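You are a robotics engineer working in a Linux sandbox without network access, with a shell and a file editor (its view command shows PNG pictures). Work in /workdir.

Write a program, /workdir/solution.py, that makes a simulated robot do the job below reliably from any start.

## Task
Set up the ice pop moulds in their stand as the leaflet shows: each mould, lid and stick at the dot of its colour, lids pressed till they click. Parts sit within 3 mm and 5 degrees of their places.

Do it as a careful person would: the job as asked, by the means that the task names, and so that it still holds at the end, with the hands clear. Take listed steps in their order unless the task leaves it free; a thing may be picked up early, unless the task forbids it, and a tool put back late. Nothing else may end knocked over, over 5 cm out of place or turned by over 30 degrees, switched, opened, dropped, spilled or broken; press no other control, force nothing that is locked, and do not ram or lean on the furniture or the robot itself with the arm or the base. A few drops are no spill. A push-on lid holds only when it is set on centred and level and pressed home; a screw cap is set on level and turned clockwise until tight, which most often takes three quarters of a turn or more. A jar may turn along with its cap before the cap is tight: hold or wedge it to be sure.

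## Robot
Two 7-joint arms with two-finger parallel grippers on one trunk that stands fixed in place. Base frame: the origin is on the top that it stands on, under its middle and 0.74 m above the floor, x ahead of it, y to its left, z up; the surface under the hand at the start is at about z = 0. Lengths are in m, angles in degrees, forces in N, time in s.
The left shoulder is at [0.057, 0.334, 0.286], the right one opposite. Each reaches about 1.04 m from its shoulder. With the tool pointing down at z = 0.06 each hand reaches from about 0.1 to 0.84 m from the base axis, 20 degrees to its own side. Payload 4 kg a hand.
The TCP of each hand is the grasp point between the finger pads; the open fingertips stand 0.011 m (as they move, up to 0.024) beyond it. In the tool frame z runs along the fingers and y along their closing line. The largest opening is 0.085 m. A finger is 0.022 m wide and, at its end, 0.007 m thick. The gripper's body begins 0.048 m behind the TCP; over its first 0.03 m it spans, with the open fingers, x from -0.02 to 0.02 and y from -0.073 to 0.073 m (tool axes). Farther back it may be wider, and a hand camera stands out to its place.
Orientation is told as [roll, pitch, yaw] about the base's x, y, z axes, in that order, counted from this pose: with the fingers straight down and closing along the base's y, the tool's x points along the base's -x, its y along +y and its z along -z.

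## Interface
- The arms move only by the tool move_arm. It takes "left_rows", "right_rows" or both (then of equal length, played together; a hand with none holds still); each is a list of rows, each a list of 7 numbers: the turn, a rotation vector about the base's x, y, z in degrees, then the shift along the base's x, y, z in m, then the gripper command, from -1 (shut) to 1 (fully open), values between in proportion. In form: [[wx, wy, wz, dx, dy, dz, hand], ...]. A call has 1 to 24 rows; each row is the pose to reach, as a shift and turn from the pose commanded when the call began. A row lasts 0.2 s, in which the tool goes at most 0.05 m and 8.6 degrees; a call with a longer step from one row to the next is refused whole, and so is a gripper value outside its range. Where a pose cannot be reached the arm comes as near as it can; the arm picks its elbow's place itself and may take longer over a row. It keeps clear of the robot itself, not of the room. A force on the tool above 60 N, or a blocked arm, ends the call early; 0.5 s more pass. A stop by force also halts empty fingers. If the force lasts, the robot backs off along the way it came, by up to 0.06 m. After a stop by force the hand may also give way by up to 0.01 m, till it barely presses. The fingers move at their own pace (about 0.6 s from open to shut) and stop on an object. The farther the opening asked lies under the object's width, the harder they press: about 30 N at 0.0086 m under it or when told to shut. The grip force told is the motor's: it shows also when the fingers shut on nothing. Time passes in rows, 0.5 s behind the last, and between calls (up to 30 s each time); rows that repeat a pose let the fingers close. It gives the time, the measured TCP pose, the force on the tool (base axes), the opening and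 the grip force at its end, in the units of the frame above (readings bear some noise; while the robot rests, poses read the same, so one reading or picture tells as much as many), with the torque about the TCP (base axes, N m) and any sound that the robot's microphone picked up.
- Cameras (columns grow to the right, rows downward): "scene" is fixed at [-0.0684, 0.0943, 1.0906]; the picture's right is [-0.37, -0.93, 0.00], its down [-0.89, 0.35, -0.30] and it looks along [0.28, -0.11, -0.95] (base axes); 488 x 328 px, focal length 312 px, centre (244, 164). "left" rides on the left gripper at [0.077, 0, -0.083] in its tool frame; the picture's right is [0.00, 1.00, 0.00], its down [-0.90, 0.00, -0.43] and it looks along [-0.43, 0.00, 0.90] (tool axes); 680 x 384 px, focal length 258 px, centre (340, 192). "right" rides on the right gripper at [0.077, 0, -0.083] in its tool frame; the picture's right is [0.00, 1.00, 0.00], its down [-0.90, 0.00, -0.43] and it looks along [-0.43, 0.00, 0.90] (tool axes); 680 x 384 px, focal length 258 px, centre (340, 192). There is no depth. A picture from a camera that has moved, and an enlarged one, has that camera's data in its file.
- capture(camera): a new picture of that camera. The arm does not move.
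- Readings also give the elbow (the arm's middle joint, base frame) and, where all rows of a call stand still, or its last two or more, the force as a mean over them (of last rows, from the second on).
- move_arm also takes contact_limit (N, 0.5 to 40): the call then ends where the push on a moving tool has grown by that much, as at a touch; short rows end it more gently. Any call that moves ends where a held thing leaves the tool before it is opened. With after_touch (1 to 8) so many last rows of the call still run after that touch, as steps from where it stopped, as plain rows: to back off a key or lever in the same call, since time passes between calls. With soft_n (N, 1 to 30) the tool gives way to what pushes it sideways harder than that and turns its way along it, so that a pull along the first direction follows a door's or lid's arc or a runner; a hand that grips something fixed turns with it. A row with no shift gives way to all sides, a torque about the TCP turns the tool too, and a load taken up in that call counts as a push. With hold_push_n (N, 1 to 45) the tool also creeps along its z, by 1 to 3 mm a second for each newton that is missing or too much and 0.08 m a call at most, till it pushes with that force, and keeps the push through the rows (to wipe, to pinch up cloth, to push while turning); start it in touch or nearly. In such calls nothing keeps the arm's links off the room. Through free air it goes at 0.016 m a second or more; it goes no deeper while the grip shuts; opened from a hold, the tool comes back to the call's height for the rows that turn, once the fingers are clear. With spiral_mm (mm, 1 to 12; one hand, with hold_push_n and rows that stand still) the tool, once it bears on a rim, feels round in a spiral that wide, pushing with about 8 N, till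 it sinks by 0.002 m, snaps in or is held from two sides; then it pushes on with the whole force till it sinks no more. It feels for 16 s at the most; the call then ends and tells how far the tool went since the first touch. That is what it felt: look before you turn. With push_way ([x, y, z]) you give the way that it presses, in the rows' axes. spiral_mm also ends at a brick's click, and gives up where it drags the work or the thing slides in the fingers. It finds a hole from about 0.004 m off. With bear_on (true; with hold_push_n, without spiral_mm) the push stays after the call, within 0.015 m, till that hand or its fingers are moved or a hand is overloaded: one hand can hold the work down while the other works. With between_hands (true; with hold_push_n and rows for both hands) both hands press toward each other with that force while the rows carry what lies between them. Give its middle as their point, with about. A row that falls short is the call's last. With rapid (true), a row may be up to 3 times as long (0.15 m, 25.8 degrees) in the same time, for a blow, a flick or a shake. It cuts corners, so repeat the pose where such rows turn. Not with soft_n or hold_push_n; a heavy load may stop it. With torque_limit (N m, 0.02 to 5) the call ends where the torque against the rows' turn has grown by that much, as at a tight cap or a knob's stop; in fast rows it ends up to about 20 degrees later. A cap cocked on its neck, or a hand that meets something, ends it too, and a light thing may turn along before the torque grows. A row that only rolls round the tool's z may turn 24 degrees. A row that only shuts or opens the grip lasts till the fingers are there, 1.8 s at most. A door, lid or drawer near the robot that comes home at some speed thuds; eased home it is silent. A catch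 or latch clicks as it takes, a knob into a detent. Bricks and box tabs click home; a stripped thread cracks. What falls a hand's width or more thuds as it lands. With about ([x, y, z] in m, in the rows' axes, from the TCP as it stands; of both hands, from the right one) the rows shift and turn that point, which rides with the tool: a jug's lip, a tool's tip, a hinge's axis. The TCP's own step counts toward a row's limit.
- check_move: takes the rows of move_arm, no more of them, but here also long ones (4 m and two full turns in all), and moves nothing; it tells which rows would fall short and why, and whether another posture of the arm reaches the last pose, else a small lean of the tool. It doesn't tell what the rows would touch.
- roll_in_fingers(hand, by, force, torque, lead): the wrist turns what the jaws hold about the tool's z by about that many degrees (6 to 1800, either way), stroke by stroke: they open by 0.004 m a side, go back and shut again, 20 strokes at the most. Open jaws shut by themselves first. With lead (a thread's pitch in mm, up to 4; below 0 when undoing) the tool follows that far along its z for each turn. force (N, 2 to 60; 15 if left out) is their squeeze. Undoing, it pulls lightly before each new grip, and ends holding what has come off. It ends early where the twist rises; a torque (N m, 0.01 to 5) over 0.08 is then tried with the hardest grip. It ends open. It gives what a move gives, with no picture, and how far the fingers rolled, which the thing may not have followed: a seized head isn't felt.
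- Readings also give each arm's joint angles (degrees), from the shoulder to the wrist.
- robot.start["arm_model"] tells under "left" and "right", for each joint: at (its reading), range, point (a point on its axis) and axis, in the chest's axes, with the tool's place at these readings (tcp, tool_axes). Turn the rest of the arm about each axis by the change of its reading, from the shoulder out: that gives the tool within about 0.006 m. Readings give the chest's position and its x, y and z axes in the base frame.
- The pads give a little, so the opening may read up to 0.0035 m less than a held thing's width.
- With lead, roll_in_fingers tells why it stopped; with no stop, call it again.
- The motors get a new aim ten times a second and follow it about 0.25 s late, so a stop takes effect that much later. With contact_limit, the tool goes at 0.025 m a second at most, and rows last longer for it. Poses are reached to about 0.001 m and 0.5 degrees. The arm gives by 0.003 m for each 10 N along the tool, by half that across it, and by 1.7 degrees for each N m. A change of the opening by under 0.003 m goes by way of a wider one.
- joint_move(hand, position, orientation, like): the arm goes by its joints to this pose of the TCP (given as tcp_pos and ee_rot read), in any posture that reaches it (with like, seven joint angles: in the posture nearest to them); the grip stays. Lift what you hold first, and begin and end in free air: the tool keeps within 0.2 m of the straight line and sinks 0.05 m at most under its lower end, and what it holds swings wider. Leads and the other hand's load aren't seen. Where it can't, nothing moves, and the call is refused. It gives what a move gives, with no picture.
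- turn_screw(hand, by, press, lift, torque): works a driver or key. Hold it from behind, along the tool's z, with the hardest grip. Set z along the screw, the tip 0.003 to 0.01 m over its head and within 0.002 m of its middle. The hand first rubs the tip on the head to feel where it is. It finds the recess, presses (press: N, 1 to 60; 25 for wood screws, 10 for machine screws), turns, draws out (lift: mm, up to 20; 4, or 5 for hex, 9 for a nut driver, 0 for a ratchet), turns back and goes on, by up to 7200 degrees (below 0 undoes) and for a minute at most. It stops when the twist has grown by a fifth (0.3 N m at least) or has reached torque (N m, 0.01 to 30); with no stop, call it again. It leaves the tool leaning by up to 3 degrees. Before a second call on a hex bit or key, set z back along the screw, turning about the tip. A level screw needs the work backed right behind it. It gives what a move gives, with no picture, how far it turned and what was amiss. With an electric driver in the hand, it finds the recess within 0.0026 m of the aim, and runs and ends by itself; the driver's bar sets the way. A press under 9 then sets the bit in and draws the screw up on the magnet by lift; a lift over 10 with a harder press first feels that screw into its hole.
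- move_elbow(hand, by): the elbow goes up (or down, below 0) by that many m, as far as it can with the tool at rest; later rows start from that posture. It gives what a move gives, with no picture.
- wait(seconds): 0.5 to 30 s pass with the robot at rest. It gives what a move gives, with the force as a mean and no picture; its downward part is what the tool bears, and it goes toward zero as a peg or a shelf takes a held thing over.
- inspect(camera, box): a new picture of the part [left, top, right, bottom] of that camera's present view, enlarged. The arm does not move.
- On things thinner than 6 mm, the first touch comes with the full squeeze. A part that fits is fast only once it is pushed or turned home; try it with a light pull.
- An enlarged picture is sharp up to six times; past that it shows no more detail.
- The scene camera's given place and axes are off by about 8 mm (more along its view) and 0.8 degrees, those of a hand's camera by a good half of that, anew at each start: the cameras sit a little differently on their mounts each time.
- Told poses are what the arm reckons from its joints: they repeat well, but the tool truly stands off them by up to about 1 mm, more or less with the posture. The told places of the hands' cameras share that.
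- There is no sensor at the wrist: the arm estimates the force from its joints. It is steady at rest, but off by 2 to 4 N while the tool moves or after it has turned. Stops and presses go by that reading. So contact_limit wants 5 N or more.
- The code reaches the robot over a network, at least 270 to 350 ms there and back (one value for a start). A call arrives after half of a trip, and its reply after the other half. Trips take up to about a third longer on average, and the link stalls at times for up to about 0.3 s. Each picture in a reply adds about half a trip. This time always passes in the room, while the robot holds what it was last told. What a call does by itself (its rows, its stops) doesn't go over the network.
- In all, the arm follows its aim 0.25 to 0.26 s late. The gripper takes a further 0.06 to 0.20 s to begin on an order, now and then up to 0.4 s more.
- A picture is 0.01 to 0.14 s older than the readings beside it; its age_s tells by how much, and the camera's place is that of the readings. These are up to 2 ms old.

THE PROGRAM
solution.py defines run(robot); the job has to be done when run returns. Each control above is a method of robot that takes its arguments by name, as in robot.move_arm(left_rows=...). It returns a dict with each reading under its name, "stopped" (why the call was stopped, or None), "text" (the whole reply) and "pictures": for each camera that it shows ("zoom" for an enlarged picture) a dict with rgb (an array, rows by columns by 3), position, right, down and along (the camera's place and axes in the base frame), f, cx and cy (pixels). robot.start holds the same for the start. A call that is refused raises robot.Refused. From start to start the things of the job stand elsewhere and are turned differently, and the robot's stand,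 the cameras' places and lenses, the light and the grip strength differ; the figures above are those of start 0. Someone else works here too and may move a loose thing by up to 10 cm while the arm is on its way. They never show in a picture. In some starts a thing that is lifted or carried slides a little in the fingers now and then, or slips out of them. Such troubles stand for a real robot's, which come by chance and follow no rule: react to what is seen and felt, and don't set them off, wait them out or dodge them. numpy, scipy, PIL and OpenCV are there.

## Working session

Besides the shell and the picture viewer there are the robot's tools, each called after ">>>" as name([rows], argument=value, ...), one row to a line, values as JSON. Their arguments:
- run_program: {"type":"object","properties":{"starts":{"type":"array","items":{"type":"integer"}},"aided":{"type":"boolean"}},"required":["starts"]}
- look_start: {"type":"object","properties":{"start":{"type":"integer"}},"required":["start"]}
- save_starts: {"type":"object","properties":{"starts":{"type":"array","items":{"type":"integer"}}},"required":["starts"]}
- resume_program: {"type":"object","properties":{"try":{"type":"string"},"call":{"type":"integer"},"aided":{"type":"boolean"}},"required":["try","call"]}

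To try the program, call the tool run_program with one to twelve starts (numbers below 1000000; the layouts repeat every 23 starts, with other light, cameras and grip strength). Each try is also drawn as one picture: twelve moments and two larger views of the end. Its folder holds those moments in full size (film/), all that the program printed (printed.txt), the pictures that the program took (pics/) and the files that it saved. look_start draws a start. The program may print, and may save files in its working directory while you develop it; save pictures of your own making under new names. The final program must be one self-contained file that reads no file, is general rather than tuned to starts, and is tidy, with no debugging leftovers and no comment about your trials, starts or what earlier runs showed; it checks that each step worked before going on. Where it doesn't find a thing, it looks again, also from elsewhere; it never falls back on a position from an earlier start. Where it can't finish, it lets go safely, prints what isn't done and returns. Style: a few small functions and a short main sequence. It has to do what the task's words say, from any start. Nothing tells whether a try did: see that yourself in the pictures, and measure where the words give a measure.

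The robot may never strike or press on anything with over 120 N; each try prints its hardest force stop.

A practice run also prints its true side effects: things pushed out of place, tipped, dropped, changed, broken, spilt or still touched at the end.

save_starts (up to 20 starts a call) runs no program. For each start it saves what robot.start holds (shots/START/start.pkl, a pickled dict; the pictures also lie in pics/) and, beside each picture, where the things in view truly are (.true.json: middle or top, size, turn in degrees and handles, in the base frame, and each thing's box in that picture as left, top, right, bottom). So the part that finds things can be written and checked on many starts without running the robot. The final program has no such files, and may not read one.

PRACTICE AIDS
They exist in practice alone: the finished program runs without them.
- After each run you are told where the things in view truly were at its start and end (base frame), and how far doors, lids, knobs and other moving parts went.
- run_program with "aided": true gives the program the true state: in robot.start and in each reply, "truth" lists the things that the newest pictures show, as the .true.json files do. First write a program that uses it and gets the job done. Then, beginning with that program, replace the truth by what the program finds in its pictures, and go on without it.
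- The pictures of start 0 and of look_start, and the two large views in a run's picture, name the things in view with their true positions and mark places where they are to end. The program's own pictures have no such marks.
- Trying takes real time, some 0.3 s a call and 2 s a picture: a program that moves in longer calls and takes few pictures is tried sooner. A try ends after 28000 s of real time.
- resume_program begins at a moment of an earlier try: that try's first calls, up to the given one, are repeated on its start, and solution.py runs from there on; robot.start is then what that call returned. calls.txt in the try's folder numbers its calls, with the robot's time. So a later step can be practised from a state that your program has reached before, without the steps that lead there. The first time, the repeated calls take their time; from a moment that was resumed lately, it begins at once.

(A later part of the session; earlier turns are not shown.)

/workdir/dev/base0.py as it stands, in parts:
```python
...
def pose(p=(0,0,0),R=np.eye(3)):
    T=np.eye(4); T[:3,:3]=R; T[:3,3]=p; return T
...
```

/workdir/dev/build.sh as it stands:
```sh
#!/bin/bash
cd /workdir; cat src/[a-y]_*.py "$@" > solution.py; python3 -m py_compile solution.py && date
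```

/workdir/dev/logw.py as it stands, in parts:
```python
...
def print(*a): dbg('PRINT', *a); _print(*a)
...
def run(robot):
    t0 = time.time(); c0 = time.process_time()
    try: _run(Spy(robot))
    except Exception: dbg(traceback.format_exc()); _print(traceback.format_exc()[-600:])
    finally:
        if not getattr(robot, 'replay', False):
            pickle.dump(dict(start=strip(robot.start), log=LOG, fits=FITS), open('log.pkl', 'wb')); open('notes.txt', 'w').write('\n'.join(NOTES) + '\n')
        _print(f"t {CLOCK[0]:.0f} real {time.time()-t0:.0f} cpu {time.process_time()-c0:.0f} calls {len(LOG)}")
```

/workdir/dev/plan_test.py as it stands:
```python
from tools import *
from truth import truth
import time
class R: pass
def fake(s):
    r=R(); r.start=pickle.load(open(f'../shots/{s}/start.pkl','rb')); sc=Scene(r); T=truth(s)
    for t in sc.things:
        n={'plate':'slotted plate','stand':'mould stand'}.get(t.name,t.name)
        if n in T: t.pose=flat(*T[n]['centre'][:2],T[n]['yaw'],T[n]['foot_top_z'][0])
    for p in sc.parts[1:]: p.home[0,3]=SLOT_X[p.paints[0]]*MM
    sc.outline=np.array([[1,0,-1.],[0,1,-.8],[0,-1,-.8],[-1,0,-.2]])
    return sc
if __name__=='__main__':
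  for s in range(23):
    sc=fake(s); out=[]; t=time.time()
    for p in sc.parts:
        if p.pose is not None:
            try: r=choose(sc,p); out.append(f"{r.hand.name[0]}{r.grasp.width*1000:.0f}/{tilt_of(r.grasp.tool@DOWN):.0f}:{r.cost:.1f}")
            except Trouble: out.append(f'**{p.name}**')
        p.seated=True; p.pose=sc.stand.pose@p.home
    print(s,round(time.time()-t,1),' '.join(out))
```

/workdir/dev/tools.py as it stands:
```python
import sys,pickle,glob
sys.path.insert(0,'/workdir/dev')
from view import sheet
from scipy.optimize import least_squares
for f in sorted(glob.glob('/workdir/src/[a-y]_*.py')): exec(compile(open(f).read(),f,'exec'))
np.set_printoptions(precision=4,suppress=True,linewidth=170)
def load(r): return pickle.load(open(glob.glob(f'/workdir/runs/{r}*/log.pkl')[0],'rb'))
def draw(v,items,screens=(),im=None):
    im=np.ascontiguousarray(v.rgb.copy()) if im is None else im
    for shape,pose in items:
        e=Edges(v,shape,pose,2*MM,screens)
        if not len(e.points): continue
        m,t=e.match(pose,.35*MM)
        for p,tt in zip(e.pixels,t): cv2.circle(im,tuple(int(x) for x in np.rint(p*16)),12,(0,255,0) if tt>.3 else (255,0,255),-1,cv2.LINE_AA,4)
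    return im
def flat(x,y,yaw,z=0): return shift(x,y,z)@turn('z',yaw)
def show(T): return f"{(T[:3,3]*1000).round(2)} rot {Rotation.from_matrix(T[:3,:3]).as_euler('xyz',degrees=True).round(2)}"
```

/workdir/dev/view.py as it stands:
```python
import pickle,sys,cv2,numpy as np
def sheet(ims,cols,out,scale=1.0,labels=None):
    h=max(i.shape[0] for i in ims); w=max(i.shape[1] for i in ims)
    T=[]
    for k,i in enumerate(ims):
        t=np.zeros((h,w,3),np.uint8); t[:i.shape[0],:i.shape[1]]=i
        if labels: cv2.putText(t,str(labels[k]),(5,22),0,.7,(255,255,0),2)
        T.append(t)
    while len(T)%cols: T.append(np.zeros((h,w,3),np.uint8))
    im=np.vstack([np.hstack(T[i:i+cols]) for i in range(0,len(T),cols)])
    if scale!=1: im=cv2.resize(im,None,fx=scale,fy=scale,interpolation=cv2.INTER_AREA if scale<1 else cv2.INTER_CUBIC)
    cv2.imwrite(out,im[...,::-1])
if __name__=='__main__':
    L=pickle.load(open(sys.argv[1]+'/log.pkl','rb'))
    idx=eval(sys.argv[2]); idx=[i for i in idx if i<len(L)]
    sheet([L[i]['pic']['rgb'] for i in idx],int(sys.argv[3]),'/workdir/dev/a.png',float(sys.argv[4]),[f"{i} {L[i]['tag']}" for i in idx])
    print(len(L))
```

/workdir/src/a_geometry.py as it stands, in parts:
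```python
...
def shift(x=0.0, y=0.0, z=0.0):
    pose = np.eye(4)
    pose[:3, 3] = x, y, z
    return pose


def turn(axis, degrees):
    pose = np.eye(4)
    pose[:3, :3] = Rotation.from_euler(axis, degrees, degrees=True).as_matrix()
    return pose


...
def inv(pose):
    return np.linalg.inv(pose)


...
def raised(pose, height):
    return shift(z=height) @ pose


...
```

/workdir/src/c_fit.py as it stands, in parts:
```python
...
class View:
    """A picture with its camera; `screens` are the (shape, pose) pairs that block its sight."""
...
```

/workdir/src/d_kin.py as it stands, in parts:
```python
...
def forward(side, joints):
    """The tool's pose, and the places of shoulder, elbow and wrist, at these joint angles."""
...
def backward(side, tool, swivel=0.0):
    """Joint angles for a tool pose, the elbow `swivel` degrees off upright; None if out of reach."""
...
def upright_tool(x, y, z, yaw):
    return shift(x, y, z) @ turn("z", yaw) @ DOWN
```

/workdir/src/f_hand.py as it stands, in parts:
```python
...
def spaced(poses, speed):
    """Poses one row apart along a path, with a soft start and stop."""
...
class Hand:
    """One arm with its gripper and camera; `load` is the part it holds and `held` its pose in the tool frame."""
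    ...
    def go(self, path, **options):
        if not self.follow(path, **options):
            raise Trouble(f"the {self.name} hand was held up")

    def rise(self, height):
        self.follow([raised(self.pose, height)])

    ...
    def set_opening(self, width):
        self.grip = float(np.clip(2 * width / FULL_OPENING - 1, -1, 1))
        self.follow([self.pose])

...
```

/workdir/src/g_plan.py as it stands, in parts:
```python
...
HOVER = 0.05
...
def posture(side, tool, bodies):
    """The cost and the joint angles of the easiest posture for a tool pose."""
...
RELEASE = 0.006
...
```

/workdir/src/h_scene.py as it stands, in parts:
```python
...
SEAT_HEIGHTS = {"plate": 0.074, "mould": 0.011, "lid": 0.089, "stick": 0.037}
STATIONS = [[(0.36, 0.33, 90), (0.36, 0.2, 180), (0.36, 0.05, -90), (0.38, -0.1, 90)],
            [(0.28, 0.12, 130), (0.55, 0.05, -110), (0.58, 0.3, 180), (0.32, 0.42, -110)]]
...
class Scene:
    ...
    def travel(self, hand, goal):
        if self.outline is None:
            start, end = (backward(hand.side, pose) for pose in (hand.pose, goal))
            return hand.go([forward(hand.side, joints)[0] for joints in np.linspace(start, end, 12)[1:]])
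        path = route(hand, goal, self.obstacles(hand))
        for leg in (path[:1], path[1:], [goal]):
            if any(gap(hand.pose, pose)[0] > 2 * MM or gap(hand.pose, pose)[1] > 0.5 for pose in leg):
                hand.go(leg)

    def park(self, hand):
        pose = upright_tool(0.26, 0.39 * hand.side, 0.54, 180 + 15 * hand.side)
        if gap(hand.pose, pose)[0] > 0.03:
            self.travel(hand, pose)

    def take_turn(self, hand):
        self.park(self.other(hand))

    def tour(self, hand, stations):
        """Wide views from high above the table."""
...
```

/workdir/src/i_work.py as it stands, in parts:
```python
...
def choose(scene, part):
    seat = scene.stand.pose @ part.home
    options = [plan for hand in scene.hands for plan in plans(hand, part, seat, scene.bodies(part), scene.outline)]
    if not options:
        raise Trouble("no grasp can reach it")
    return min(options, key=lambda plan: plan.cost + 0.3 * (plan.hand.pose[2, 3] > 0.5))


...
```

>>> run_program(starts=[0,3,17], aided=true)

```text
start 0: the program ran to its end; ended at 6 s after 4 calls; force stops 0; side effects: none; picture: runs/010_start0/film.png
truly, at the start (base frame, m): mould stand middle [0.278, -0.103, 0.043], turned -93.0 degrees; slotted plate middle [0.396, -0.109, 0.005], turned -86.0 degrees; red mould middle [0.348, 0.111, 0.042], turned -174.0 degrees; red stick middle [0.463, -0.512, 0.06], turned -86.0 degrees; orange mould middle [0.267, 0.164, 0.042], turned 15.0 degrees; orange stick middle [0.458, -0.438, 0.06], turned -86.0 degrees; yellow mould middle [0.348, 0.281, 0.042], turned -107.0 degrees; yellow stick middle [0.466, -0.546, 0.06], turned -86.0 degrees; green mould middle [0.101, 0.127, 0.042], turned 60.0 degrees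; green stick middle [0.452, -0.365, 0.06], turned -86.0 degrees; blue mould middle [0.433, 0.174, 0.042], turned -145.0 degrees; blue stick middle [0.46, -0.475, 0.06], turned -86.0 degrees; purple mould middle [0.195, 0.234, 0.042], turned 128.0 degrees; purple stick middle [0.455, -0.402, 0.06], turned -86.0 degrees; red lid middle [0.235, -0.488, 0.011], turned 80.0 degrees; orange lid middle [0.378, -0.505, 0.011], turned -59.0 degrees
truly, at the end (base frame, m): mould stand middle [0.278, -0.103, 0.043], turned -93.0 degrees; slotted plate middle [0.396, -0.109, 0.005], turned -86.0 degrees; red mould middle [0.348, 0.111, 0.042], turned -174.0 degrees; red stick middle [0.463, -0.512, 0.06], turned -86.0 degrees; orange mould middle [0.267, 0.164, 0.042], turned 15.0 degrees; orange stick middle [0.458, -0.438, 0.06], turned -86.0 degrees; yellow mould middle [0.348, 0.281, 0.042], turned -107.0 degrees; yellow stick middle [0.466, -0.546, 0.06], turned -86.0 degrees; green mould middle [0.101, 0.127, 0.042], turned 60.0 degrees; green stick middle [0.452, -0.365, 0.06], turned -86.0 degrees; blue mould middle [0.433, 0.174, 0.042], turned -145.0 degrees; blue stick middle [0.46, -0.475, 0.06], turned -86.0 degrees; purple mould middle [0.195, 0.234, 0.042], turned 128.0 degrees; purple stick middle [0.455, -0.402, 0.06], turned -86.0 degrees; red lid middle [0.235, -0.488, 0.011], turned 80.0 degrees; orange lid middle [0.378, -0.505, 0.011], turned -59.0 degrees
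~~~~~~^^
  File "solution.py", line 993, in first_survey
    hand.swing(backward(hand.side, upright_tool(0.26, 0.39 * hand.side, 0.54, 180 + 15 * hand.side)))
    ~~~~~~~~~~^^^^^^^^^^^^^^^^^^^^^^^^^^^^^^^^^^^^^^^^^^^^^^^^^^^^^^^^^^^^^^^^^^^^^^^^^^^^^^^^^^^^^^^
  File "solution.py", line 711, in swing
    pose = forward(self.side, joints)[0] @ DOWN
           ~~~~~~~^^^^^^^^^^^^^^^^^^^
  File "solution.py", line 478, in forward
    q = joints * [-side, 1, side, 1, side, 1, side]
        ~~~~~~~^~~~~~~~~~~~~~~~~~~~~~~~~~~~~~~~~~~~
TypeError: can't multiply sequence by non-int of type 'NoneType'

t 6 real 4 cpu 0 calls 4

start 3: the program ran to its end; ended at 6 s after 4 calls; force stops 0; side effects: none; picture: runs/010_start3/film.png
truly, at the start (base frame, m): mould stand middle [0.158, -0.022, 0.043], turned -95.0 degrees; slotted plate middle [0.341, -0.023, 0.005], turned -83.0 degrees; red mould middle [0.355, 0.198, 0.042], turned -9.0 degrees; red stick middle [0.427, -0.4, 0.06], turned -86.0 degrees; orange mould middle [0.266, 0.192, 0.042], turned -167.0 degrees; orange stick middle [0.421, -0.326, 0.06], turned -86.0 degrees; yellow mould middle [0.335, 0.331, 0.042], turned -90.0 degrees; yellow stick middle [0.429, -0.434, 0.06], turned -86.0 degrees; green mould middle [0.198, 0.215, 0.042], turned 85.0 degrees; green stick middle [0.415, -0.252, 0.06], turned -86.0 degrees; blue mould middle [0.496, 0.2, 0.042], turned 44.0 degrees; blue stick middle [0.424, -0.363, 0.06], turned -86.0 degrees; purple mould middle [0.236, 0.275, 0.042], turned -93.0 degrees; purple stick middle [0.418, -0.289, 0.06], turned -86.0 degrees; red lid middle [0.22, -0.299, 0.011], turned -138.0 degrees; orange lid middle [0.253, -0.374, 0.011], turned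 7.0 degrees
truly, at the end (base frame, m): mould stand middle [0.158, -0.022, 0.043], turned -95.0 degrees; slotted plate middle [0.341, -0.023, 0.005], turned -83.0 degrees; red mould middle [0.355, 0.198, 0.042], turned -9.0 degrees; red stick middle [0.427, -0.4, 0.06], turned -86.0 degrees; orange mould middle [0.266, 0.192, 0.042], turned -167.0 degrees; orange stick middle [0.421, -0.326, 0.06], turned -86.0 degrees; yellow mould middle [0.335, 0.331, 0.042], turned -90.0 degrees; yellow stick middle [0.429, -0.434, 0.06], turned -86.0 degrees; green mould middle [0.198, 0.215, 0.042], turned 85.0 degrees; green stick middle [0.415, -0.252, 0.06], turned -86.0 degrees; blue mould middle [0.496, 0.2, 0.042], turned 44.0 degrees; blue stick middle [0.424, -0.363, 0.06], turned -86.0 degrees; purple mould middle [0.236, 0.275, 0.042], turned -93.0 degrees; purple stick middle [0.418, -0.289, 0.06], turned -86.0 degrees; red lid middle [0.22, -0.299, 0.011], turned -138.0 degrees; orange lid middle [0.253, -0.374, 0.011], turned 7.0 degrees
~~~~~~^^
  File "solution.py", line 993, in first_survey
    hand.swing(backward(hand.side, upright_tool(0.26, 0.39 * hand.side, 0.54, 180 + 15 * hand.side)))
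    ~~~~~~~~~~^^^^^^^^^^^^^^^^^^^^^^^^^^^^^^^^^^^^^^^^^^^^^^^^^^^^^^^^^^^^^^^^^^^^^^^^^^^^^^^^^^^^^^^
  File "solution.py", line 711, in swing
    pose = forward(self.side, joints)[0] @ DOWN
           ~~~~~~~^^^^^^^^^^^^^^^^^^^
  File "solution.py", line 478, in forward
    q = joints * [-side, 1, side, 1, side, 1, side]
        ~~~~~~~^~~~~~~~~~~~~~~~~~~~~~~~~~~~~~~~~~~~
TypeError: can't multiply sequence by non-int of type 'NoneType'

t 6 real 5 cpu 0 calls 4

start 17: the program ran to its end; ended at 7 s after 4 calls; force stops 0; side effects: none; picture: runs/010_start17/film.png
truly, at the start (base frame, m): mould stand middle [0.271, -0.135, 0.043], turned -89.0 degrees; slotted plate middle [0.435, -0.156, 0.005], turned -94.0 degrees; red mould middle [0.357, 0.137, 0.042], turned 162.0 degrees; red stick middle [0.454, -0.505, 0.06], turned -110.0 degrees; orange mould middle [0.138, -0.022, 0.042], turned 152.0 degrees; orange stick middle [0.479, -0.435, 0.06], turned -110.0 degrees; yellow mould middle [0.401, 0.217, 0.042], turned 147.0 degrees; yellow stick middle [0.442, -0.537, 0.06], turned -110.0 degrees; green mould middle [0.149, 0.099, 0.042], turned -157.0 degrees; green stick middle [0.504, -0.365, 0.06], turned -110.0 degrees; blue mould middle [0.281, 0.142, 0.042], turned 65.0 degrees; blue stick middle [0.467, -0.47, 0.06], turned -110.0 degrees; purple mould middle [0.203, 0.196, 0.042], turned -114.0 degrees; purple stick middle [0.492, -0.4, 0.06], turned -110.0 degrees; red lid middle [0.269, -0.411, 0.011], turned 34.0 degrees; orange lid middle [0.297, -0.502, 0.011], turned 121.0 degrees
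truly, at the end (base frame, m): mould stand middle [0.271, -0.135, 0.043], turned -89.0 degrees; slotted plate middle [0.435, -0.156, 0.005], turned -94.0 degrees; red mould middle [0.357, 0.137, 0.042], turned 162.0 degrees; red stick middle [0.454, -0.505, 0.06], turned -110.0 degrees; orange mould middle [0.138, -0.022, 0.042], turned 152.0 degrees; orange stick middle [0.479, -0.435, 0.06], turned -110.0 degrees; yellow mould middle [0.401, 0.217, 0.042], turned 147.0 degrees; yellow stick middle [0.442, -0.537, 0.06], turned -110.0 degrees; green mould middle [0.149, 0.099, 0.042], turned -157.0 degrees; green stick middle [0.504, -0.365, 0.06], turned -110.0 degrees; blue mould middle [0.281, 0.142, 0.042], turned 65.0 degrees; blue stick middle [0.467, -0.47, 0.06], turned -110.0 degrees; purple mould middle [0.203, 0.196, 0.042], turned -114.0 degrees; purple stick middle [0.492, -0.4, 0.06], turned -110.0 degrees; red lid middle [0.269, -0.411, 0.011], turned 34.0 degrees; orange lid middle [0.297, -0.502, 0.011], turned 121.0 degrees
~~~~~~^^
  File "solution.py", line 993, in first_survey
    hand.swing(backward(hand.side, upright_tool(0.26, 0.39 * hand.side, 0.54, 180 + 15 * hand.side)))
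    ~~~~~~~~~~^^^^^^^^^^^^^^^^^^^^^^^^^^^^^^^^^^^^^^^^^^^^^^^^^^^^^^^^^^^^^^^^^^^^^^^^^^^^^^^^^^^^^^^
  File "solution.py", line 711, in swing
    pose = forward(self.side, joints)[0] @ DOWN
           ~~~~~~~^^^^^^^^^^^^^^^^^^^
  File "solution.py", line 478, in forward
    q = joints * [-side, 1, side, 1, side, 1, side]
        ~~~~~~~^~~~~~~~~~~~~~~~~~~~~~~~~~~~~~~~~~~~
TypeError: can't multiply sequence by non-int of type 'NoneType'

t 6 real 6 cpu 0 calls 4
```

```bash
cd /workdir && python3 - <<'E'
h=open('src/h_scene.py').read()
h=h.replace('''        if self.outline is None:
            start, end = (backward(hand.side, pose) for pose in (hand.pose, goal))
            return hand.go([forward(hand.side, joints)[0] for joints in np.linspace(start, end, 12)[1:]])
''','')
h=h.replace('pose = upright_tool(0.26, 0.39 * hand.side, 0.54, 180 + 15 * hand.side)\n','pose = forward(hand.side, PARKED)[0]\n')
h=h.replace('hand.swing(backward(hand.side, upright_tool(0.26, 0.39 * hand.side, 0.54, 180 + 15 * hand.side)))','hand.swing(PARKED)')
h=h.replace('STATIONS = ','PARKED = np.array([-15.0, -22, 0, 84, 0, 100, 0])\nSTATIONS = ')
open('src/h_scene.py','w').write(h)
E
cat > dev/dry.py <<'E'
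# kinematic dry run: no pictures, perfect arm
import tools, sys, time
from tools import *
from plan_test import fake
G=tools.__dict__
class Robot:
    class Refused(Exception): pass
def follow(self,path,speed=1.0,**o):
    P=spaced([self.pose,*path],speed); T[0]+=.2*len(P)/(1 if 'contact_limit' not in o else 4)+.9; self.pose=path[-1]
    q=posture(self.side,self.pose,[])[1]
    if q is not None: self.joints=q
    self.opening=max((self.grip+1)*.0425,W[0] if self.load else 0); return True
T=[0];W=[0]
Hand.follow=follow
def swing(self,q): self.pose=forward(self.side,q)[0]; self.joints=q
Hand.swing=swing
for s in (eval(sys.argv[1]) if len(sys.argv)>1 else range(23)):
    sc=fake(s); T[0]=0; t=time.time(); out=[]
    sc.leaflet.pose=sc.plate.pose@turn('z',0 if (sc.plate.pose[:2,1]@(sc.plate.pose[:2,3]-sc.stand.pose[:2,3]))>0 else 180)@shift(0,.09)
    for h in sc.hands: h.swing(PARKED); h.set_opening(.05)
    Hand.look=lambda *a:None
    for st in STATIONS:
        for h in sc.hands: sc.tour(h,st)
    T[0]=0
    for p in sc.parts:
        if p.pose is not None:
          try:
            r=choose(sc,p); h=r.hand; W[0]=r.grasp.width
            sc.take_turn(h); h.set_opening(r.opening); sc.travel(h,raised(p.pose@r.grasp.tool,HOVER)); h.go([p.pose@r.grasp.tool]); h.held=inv(r.grasp.tool); h.load=p; p.pose=None; h.set_opening(0); h.rise(.045)
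            g=sc.stand.pose@p.home@r.twist@r.grasp.tool; sc.travel(h,raised(g,p.kind.depth+.035)); h.go([g]); h.load=None; h.set_opening(r.grasp.width+RELEASE); h.rise(.045)
          except Trouble as e: out.append(f'{p.name} {e}'); h.load=None
        p.seated=True; p.pose=sc.stand.pose@p.home
    print(s,round(T[0]),round(time.time()-t,1),out)
E
cd dev; python3 dry.py
```

```text
0 281 4.8 []
1 270 5.1 ['blue mould no clear way for the right hand']
2 270 5.3 ['purple mould no clear way for the right hand']
3 253 5.3 ['blue mould no grasp can reach it', 'purple mould no clear way for the right hand']
4 279 4.7 ['purple mould no clear way for the left hand']
5 266 5.5 ['purple mould no clear way for the right hand']
6 272 4.5 []
7 257 5.3 ['green mould no clear way for the left hand', 'blue mould no clear way for the left hand']
8 283 5.3 []
9 260 6.4 ['yellow lid no clear way for the left hand']
10 302 8.4 ['green stick no grasp can reach it']
11 280 6.2 []
12 241 6.3 ['yellow mould no clear way for the right hand', 'red lid no clear way for the left hand', 'green stick no grasp can reach it', 'purple stick no grasp can reach it']
13 283 5.4 []
14 275 5.6 []
15 342 11.3 []
16 235 4.8 ['yellow mould no clear way for the right hand', 'red lid no clear way for the right hand']
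17 264 4.7 []
18 271 4.7 []
19 253 4.3 ['red lid no clear way for the right hand', 'red stick no clear way for the right hand', 'orange stick no clear way for the right hand']
20 257 4.9 ['purple mould no clear way for the right hand']
21 263 4.6 []
22 243 4.6 ['red mould no clear way for the right hand', 'orange mould no clear way for the right hand']
```

```bash
cd /workdir && dev/build.sh dev/logw.py
```

```text
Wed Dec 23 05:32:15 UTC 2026
```

>>> run_program(starts=[0,17], aided=true)

```text
start 0: the program ran to its end; ended at 95 s after 35 calls; force stops 0; side effects: pops plate is still touched; picture: runs/011_start0/film.png
truly, at the start (base frame, m): mould stand middle [0.278, -0.103, 0.043], turned -93.0 degrees; slotted plate middle [0.396, -0.109, 0.005], turned -86.0 degrees; red mould middle [0.348, 0.111, 0.042], turned -174.0 degrees; red stick middle [0.463, -0.512, 0.06], turned -86.0 degrees; orange mould middle [0.267, 0.164, 0.042], turned 15.0 degrees; orange stick middle [0.458, -0.438, 0.06], turned -86.0 degrees; yellow mould middle [0.348, 0.281, 0.042], turned -107.0 degrees; yellow stick middle [0.466, -0.546, 0.06], turned -86.0 degrees; green mould middle [0.101, 0.127, 0.042], turned 60.0 degrees; green stick middle [0.452, -0.365, 0.06], turned -86.0 degrees; blue mould middle [0.433, 0.174, 0.042], turned -145.0 degrees; blue stick middle [0.46, -0.475, 0.06], turned -86.0 degrees; purple mould middle [0.195, 0.234, 0.042], turned 128.0 degrees; purple stick middle [0.455, -0.402, 0.06], turned -86.0 degrees; red lid middle [0.235, -0.488, 0.011], turned 80.0 degrees; orange lid middle [0.378, -0.505, 0.011], turned -59.0 degrees
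truly, at the end (base frame, m): mould stand middle [0.278, -0.103, 0.043], turned -93.0 degrees; slotted plate middle [0.283, -0.102, 0.126], turned -93.0 degrees; red mould middle [0.348, 0.111, 0.042], turned -174.0 degrees; orange mould middle [0.267, 0.164, 0.042], turned 15.0 degrees; yellow mould middle [0.348, 0.281, 0.042], turned -107.0 degrees; green mould middle [0.101, 0.127, 0.042], turned 60.0 degrees; blue mould middle [0.433, 0.174, 0.042], turned -145.0 degrees; purple mould middle [0.195, 0.234, 0.042], turned 128.0 degrees; red lid middle [0.235, -0.488, 0.011], turned 80.0 degrees; orange lid middle [0.378, -0.505, 0.011], turned -59.0 degrees; yellow lid middle [0.198, -0.312, 0.011], turned 57.0 degrees; green lid middle [0.249, -0.402, 0.011], turned -95.0 degrees; purple lid middle [0.45, -0.307, 0.011], turned -82.0 degrees; leaflet middle [0.617, -0.156, 0.133], turned -85.0 degrees; stick block middle [0.459, -0.456, 0.019], turned -86.0 degrees
plate: the stand is not where it was
y", line 1219, in run
    try: _run(Spy(robot))
         ~~~~^^^^^^^^^^^^
  File "solution.py", line 1163, in run
    install(scene, part)
    ~~~~~~~^^^^^^^^^^^^^
  File "solution.py", line 1149, in install
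    insert(scene, part, plan)
    ~~~~~~^^^^^^^^^^^^^^^^^^^
  File "solution.py", line 1127, in insert
    seat = line_up(scene, part, plan)
  File "solution.py", line 1107, in line_up
    sight_stand(scene, hand)
    ~~~~~~~~~~~^^^^^^^^^^^^^
  File "solution.py", line 1092, in sight_stand
    raise Trouble("the stand is not where it was")
<run_path>.Trouble: the stand is not where it was

t 95 real 97 cpu 17 calls 35

start 17: the program ran to its end; ended at 94 s after 35 calls; force stops 0; side effects: pops plate is still touched; picture: runs/011_start17/film.png
truly, at the start (base frame, m): mould stand middle [0.271, -0.135, 0.043], turned -89.0 degrees; slotted plate middle [0.435, -0.156, 0.005], turned -94.0 degrees; red mould middle [0.357, 0.137, 0.042], turned 162.0 degrees; red stick middle [0.454, -0.505, 0.06], turned -110.0 degrees; orange mould middle [0.138, -0.022, 0.042], turned 152.0 degrees; orange stick middle [0.479, -0.435, 0.06], turned -110.0 degrees; yellow mould middle [0.401, 0.217, 0.042], turned 147.0 degrees; yellow stick middle [0.442, -0.537, 0.06], turned -110.0 degrees; green mould middle [0.149, 0.099, 0.042], turned -157.0 degrees; green stick middle [0.504, -0.365, 0.06], turned -110.0 degrees; blue mould middle [0.281, 0.142, 0.042], turned 65.0 degrees; blue stick middle [0.467, -0.47, 0.06], turned -110.0 degrees; purple mould middle [0.203, 0.196, 0.042], turned -114.0 degrees; purple stick middle [0.492, -0.4, 0.06], turned -110.0 degrees; red lid middle [0.269, -0.411, 0.011], turned 34.0 degrees; orange lid middle [0.297, -0.502, 0.011], turned 121.0 degrees
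truly, at the end (base frame, m): mould stand middle [0.271, -0.135, 0.043], turned -89.0 degrees; slotted plate middle [0.276, -0.132, 0.128], turned -89.0 degrees; red mould middle [0.357, 0.137, 0.042], turned 162.0 degrees; orange mould middle [0.138, -0.022, 0.042], turned 152.0 degrees; yellow mould middle [0.401, 0.217, 0.042], turned 147.0 degrees; yellow stick middle [0.442, -0.537, 0.06], turned -110.0 degrees; green mould middle [0.149, 0.099, 0.042], turned -157.0 degrees; blue mould middle [0.281, 0.142, 0.042], turned 65.0 degrees; red lid middle [0.269, -0.411, 0.011], turned 34.0 degrees; orange lid middle [0.297, -0.502, 0.011], turned 121.0 degrees; yellow lid middle [0.172, -0.297, 0.011], turned -25.0 degrees; green lid middle [0.367, -0.395, 0.011], turned 6.0 degrees; purple lid middle [0.305, -0.336, 0.011], turned 90.0 degrees; leaflet middle [0.609, -0.098, 0.133], turned -91.0 degrees; stick block middle [0.473, -0.451, 0.019], turned -110.0 degrees
plate: the stand is not where it was
y", line 1219, in run
    try: _run(Spy(robot))
         ~~~~^^^^^^^^^^^^
  File "solution.py", line 1163, in run
    install(scene, part)
    ~~~~~~~^^^^^^^^^^^^^
  File "solution.py", line 1149, in install
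    insert(scene, part, plan)
    ~~~~~~^^^^^^^^^^^^^^^^^^^
  File "solution.py", line 1127, in insert
    seat = line_up(scene, part, plan)
  File "solution.py", line 1107, in line_up
    sight_stand(scene, hand)
    ~~~~~~~~~~~^^^^^^^^^^^^^
  File "solution.py", line 1092, in sight_stand
    raise Trouble("the stand is not where it was")
<run_path>.Trouble: the stand is not where it was

t 94 real 97 cpu 14 calls 35
```

```bash
cd /workdir && cat > dev/ov.py <<'E'
from tools import *
class Run:
    def __init__(s,name):
        s.dir=sorted(glob.glob(f'/workdir/runs/*{name}'))[-1]; s.d=pickle.load(open(s.dir+'/log.pkl','rb')); s.log=s.d['log']
        fs=[f for f in sorted(glob.glob(s.dir+'/pics/*.png'),key=lambda f:int(f.split('/')[-1].split('_')[0])) if '/000_' not in f]
        idx=[i for i,l in enumerate(s.log) if l[0] in('capture','inspect') and isinstance(l[2],dict)]
        s.files=dict(zip(idx,fs)); s.complete=len(idx)==len(fs)
    def pic(s,i):
        p=dict(list(s.log[i][2]['pictures'].values())[0]); rgb=np.ascontiguousarray(cv2.imread(s.files[i])[...,::-1]); assert int(rgb.sum())==p['rgb'],'picture mismatch'; p['rgb']=rgb; return p
    def start(s):
        st=dict(s.d['start']); st['pictures']={k:{**p,'rgb':np.ascontiguousarray(cv2.imread(f'{s.dir}/pics/000_{k}.png')[...,::-1])} for k,p in st['pictures'].items()}; return st
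    def overlay(s,n,gamma=.75):
        i=max(k for k in s.files if k<n); v=View(s.pic(i)); im=np.ascontiguousarray((255*(v.rgb/255.)**gamma).astype(np.uint8))
        for m,name,pose,share,cam in s.d['fits']:
            if m==i+1 and np.abs(cam-v.told).max()<.03: v.camera=cam; draw(v,[(globals()[name],pose)],im=im)
        return im
if __name__=='__main__':
    r=Run(sys.argv[1]); ns=eval(sys.argv[2]); cols=int(sys.argv[3]) if len(sys.argv)>3 else 3
    if isinstance(ns,range): ns=[i+1 for i in r.files if i+1 in ns]
    sheet([r.overlay(n) for n in ns],cols,'/workdir/dev/a.png',float(sys.argv[4]) if len(sys.argv)>4 else 1.0,ns)
E
cd dev; cut -c1-200 ../runs/011_start0/notes.txt | grep -v 'stick\|lid\|mould' | head -30; python3 ov.py 011_start0 "range(24,40)" 3
```

```text
cut: ../runs/011_start0/notes.txt: No such file or directory
Traceback (most recent call last):
  File "/workdir/dev/ov.py", line 18, in <module>
    r=Run(sys.argv[1]); ns=eval(sys.argv[2]); cols=int(sys.argv[3]) if len(sys.argv)>3 else 3
  File "/workdir/dev/ov.py", line 4, in __init__
    s.dir=sorted(glob.glob(f'/workdir/runs/*{name}'))[-1]; s.d=pickle.load(open(s.dir+'/log.pkl','rb')); s.log=s.d['log']
                                                                           ~~~~^^^^^^^^^^^^^^^^^^^^^^^
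FileNotFoundError: [Errno 2] No such file or directory: '/workdir/runs/011_start0/log.pkl'
```

View /workdir/dev/a.png

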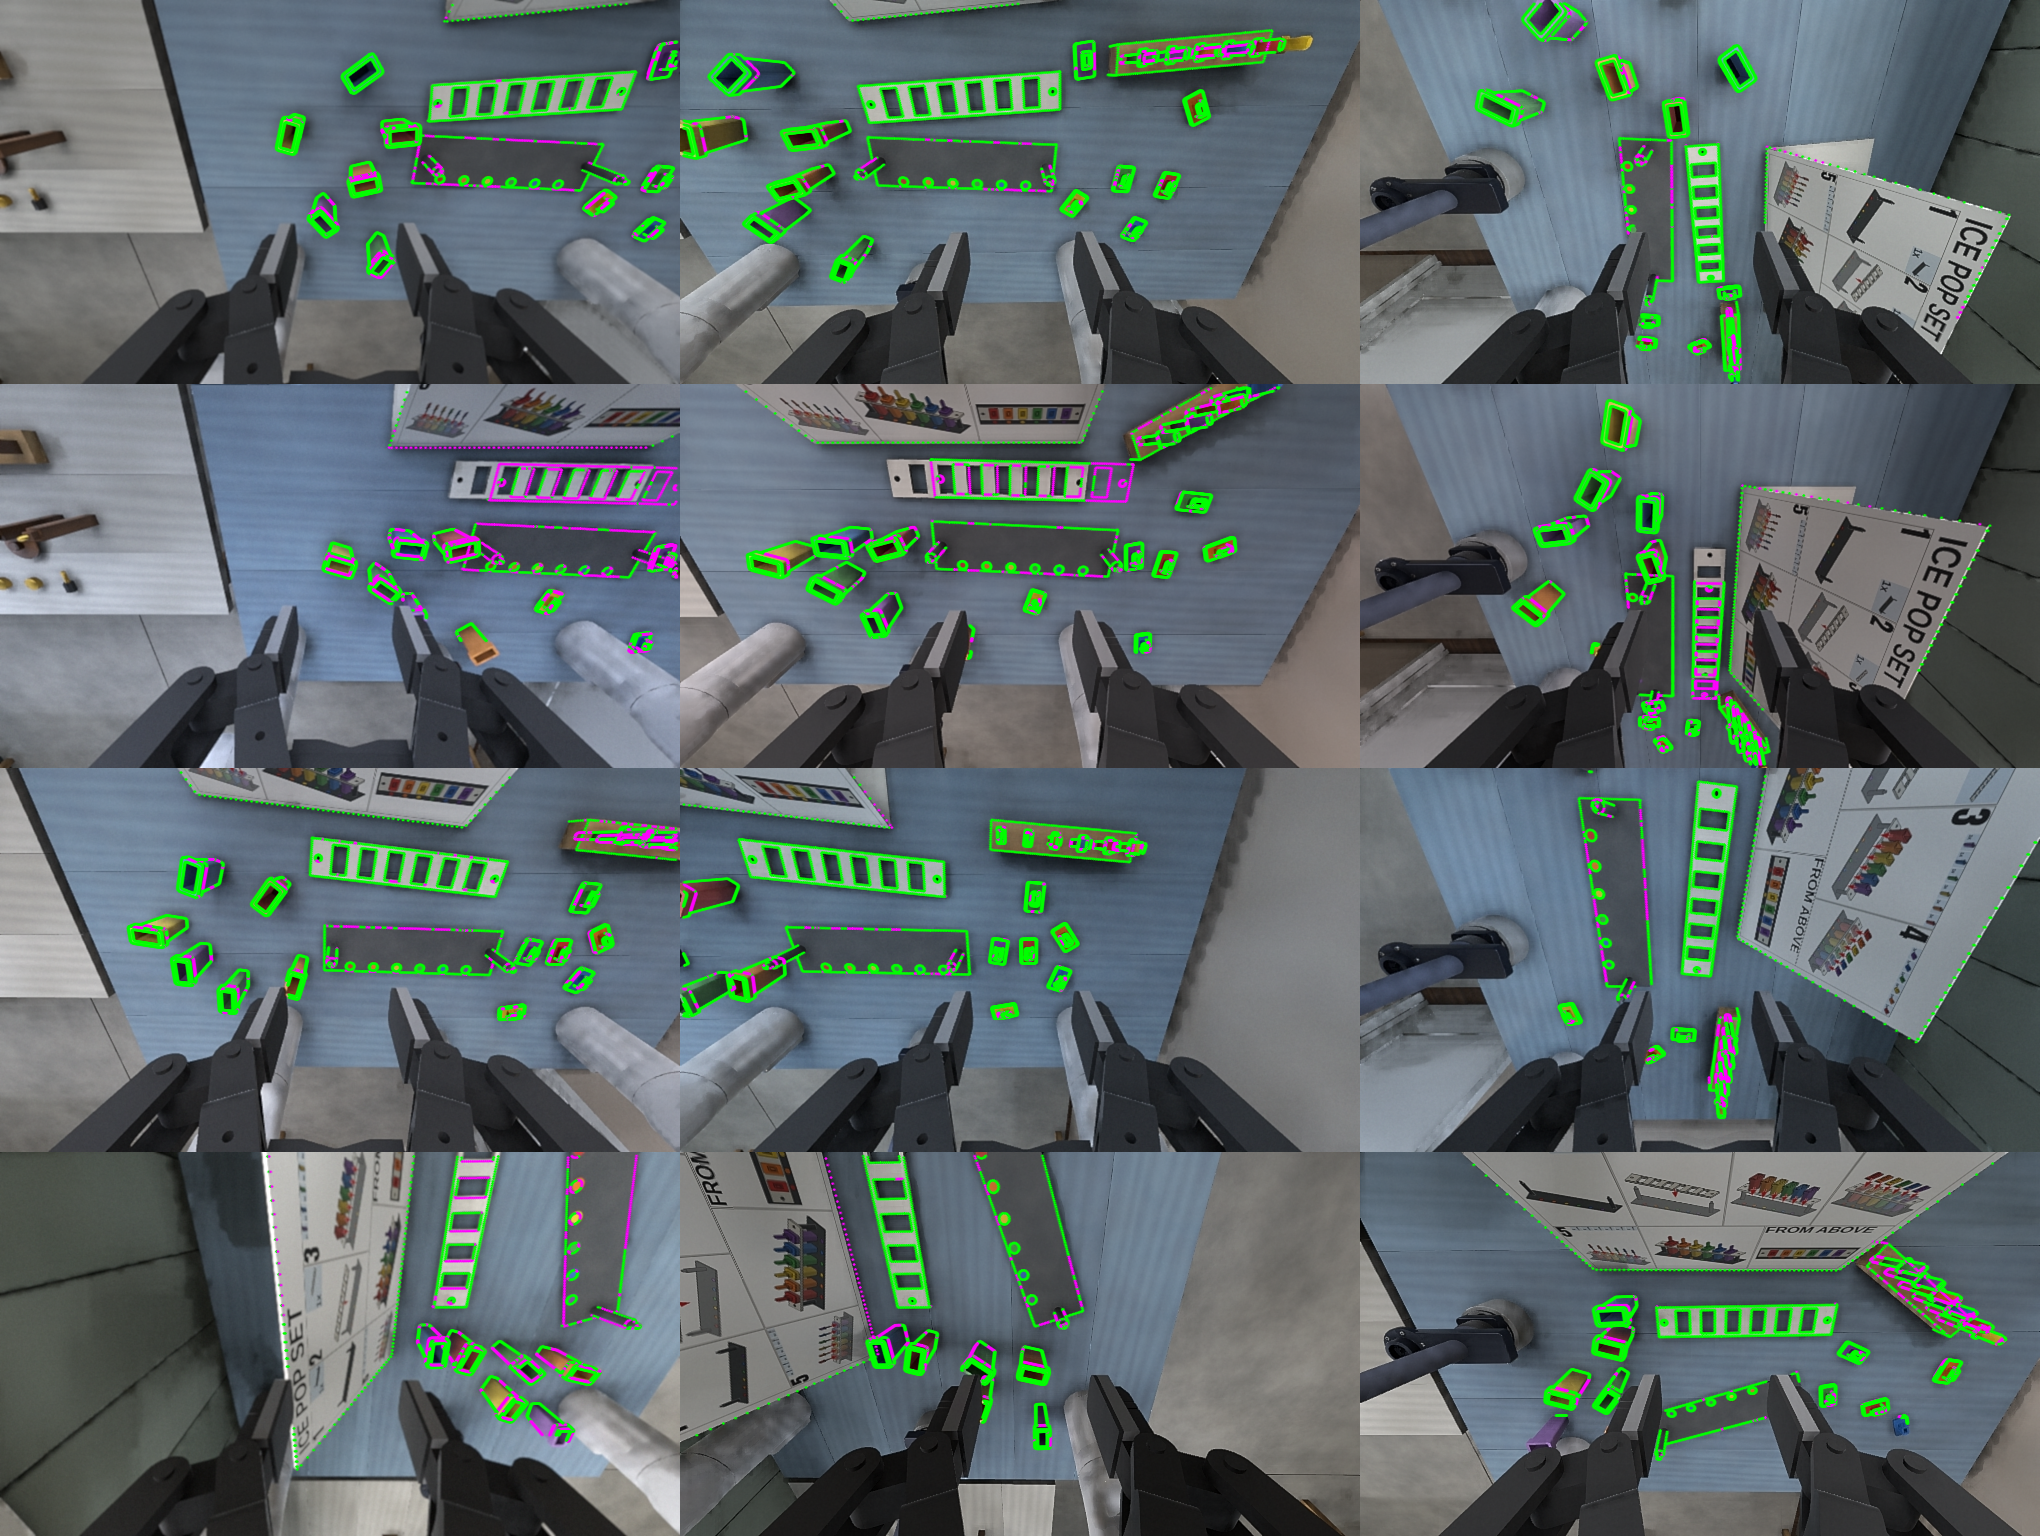

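```bash
cd /workdir && sed -i "s/if not getattr(robot, 'replay', False):/if 'REPLAY' not in globals():/" dev/logw.py && python3 - <<'E'
from dev.tools import *
f=sorted(glob.glob('runs/011_start0/pics/*.png'))[-3:]
sheet([cv2.imread(g)[...,::-1] for g in f],3,'dev/a.png',0.9,[g[-14:] for g in f])
E
```

```text
(no output)
```

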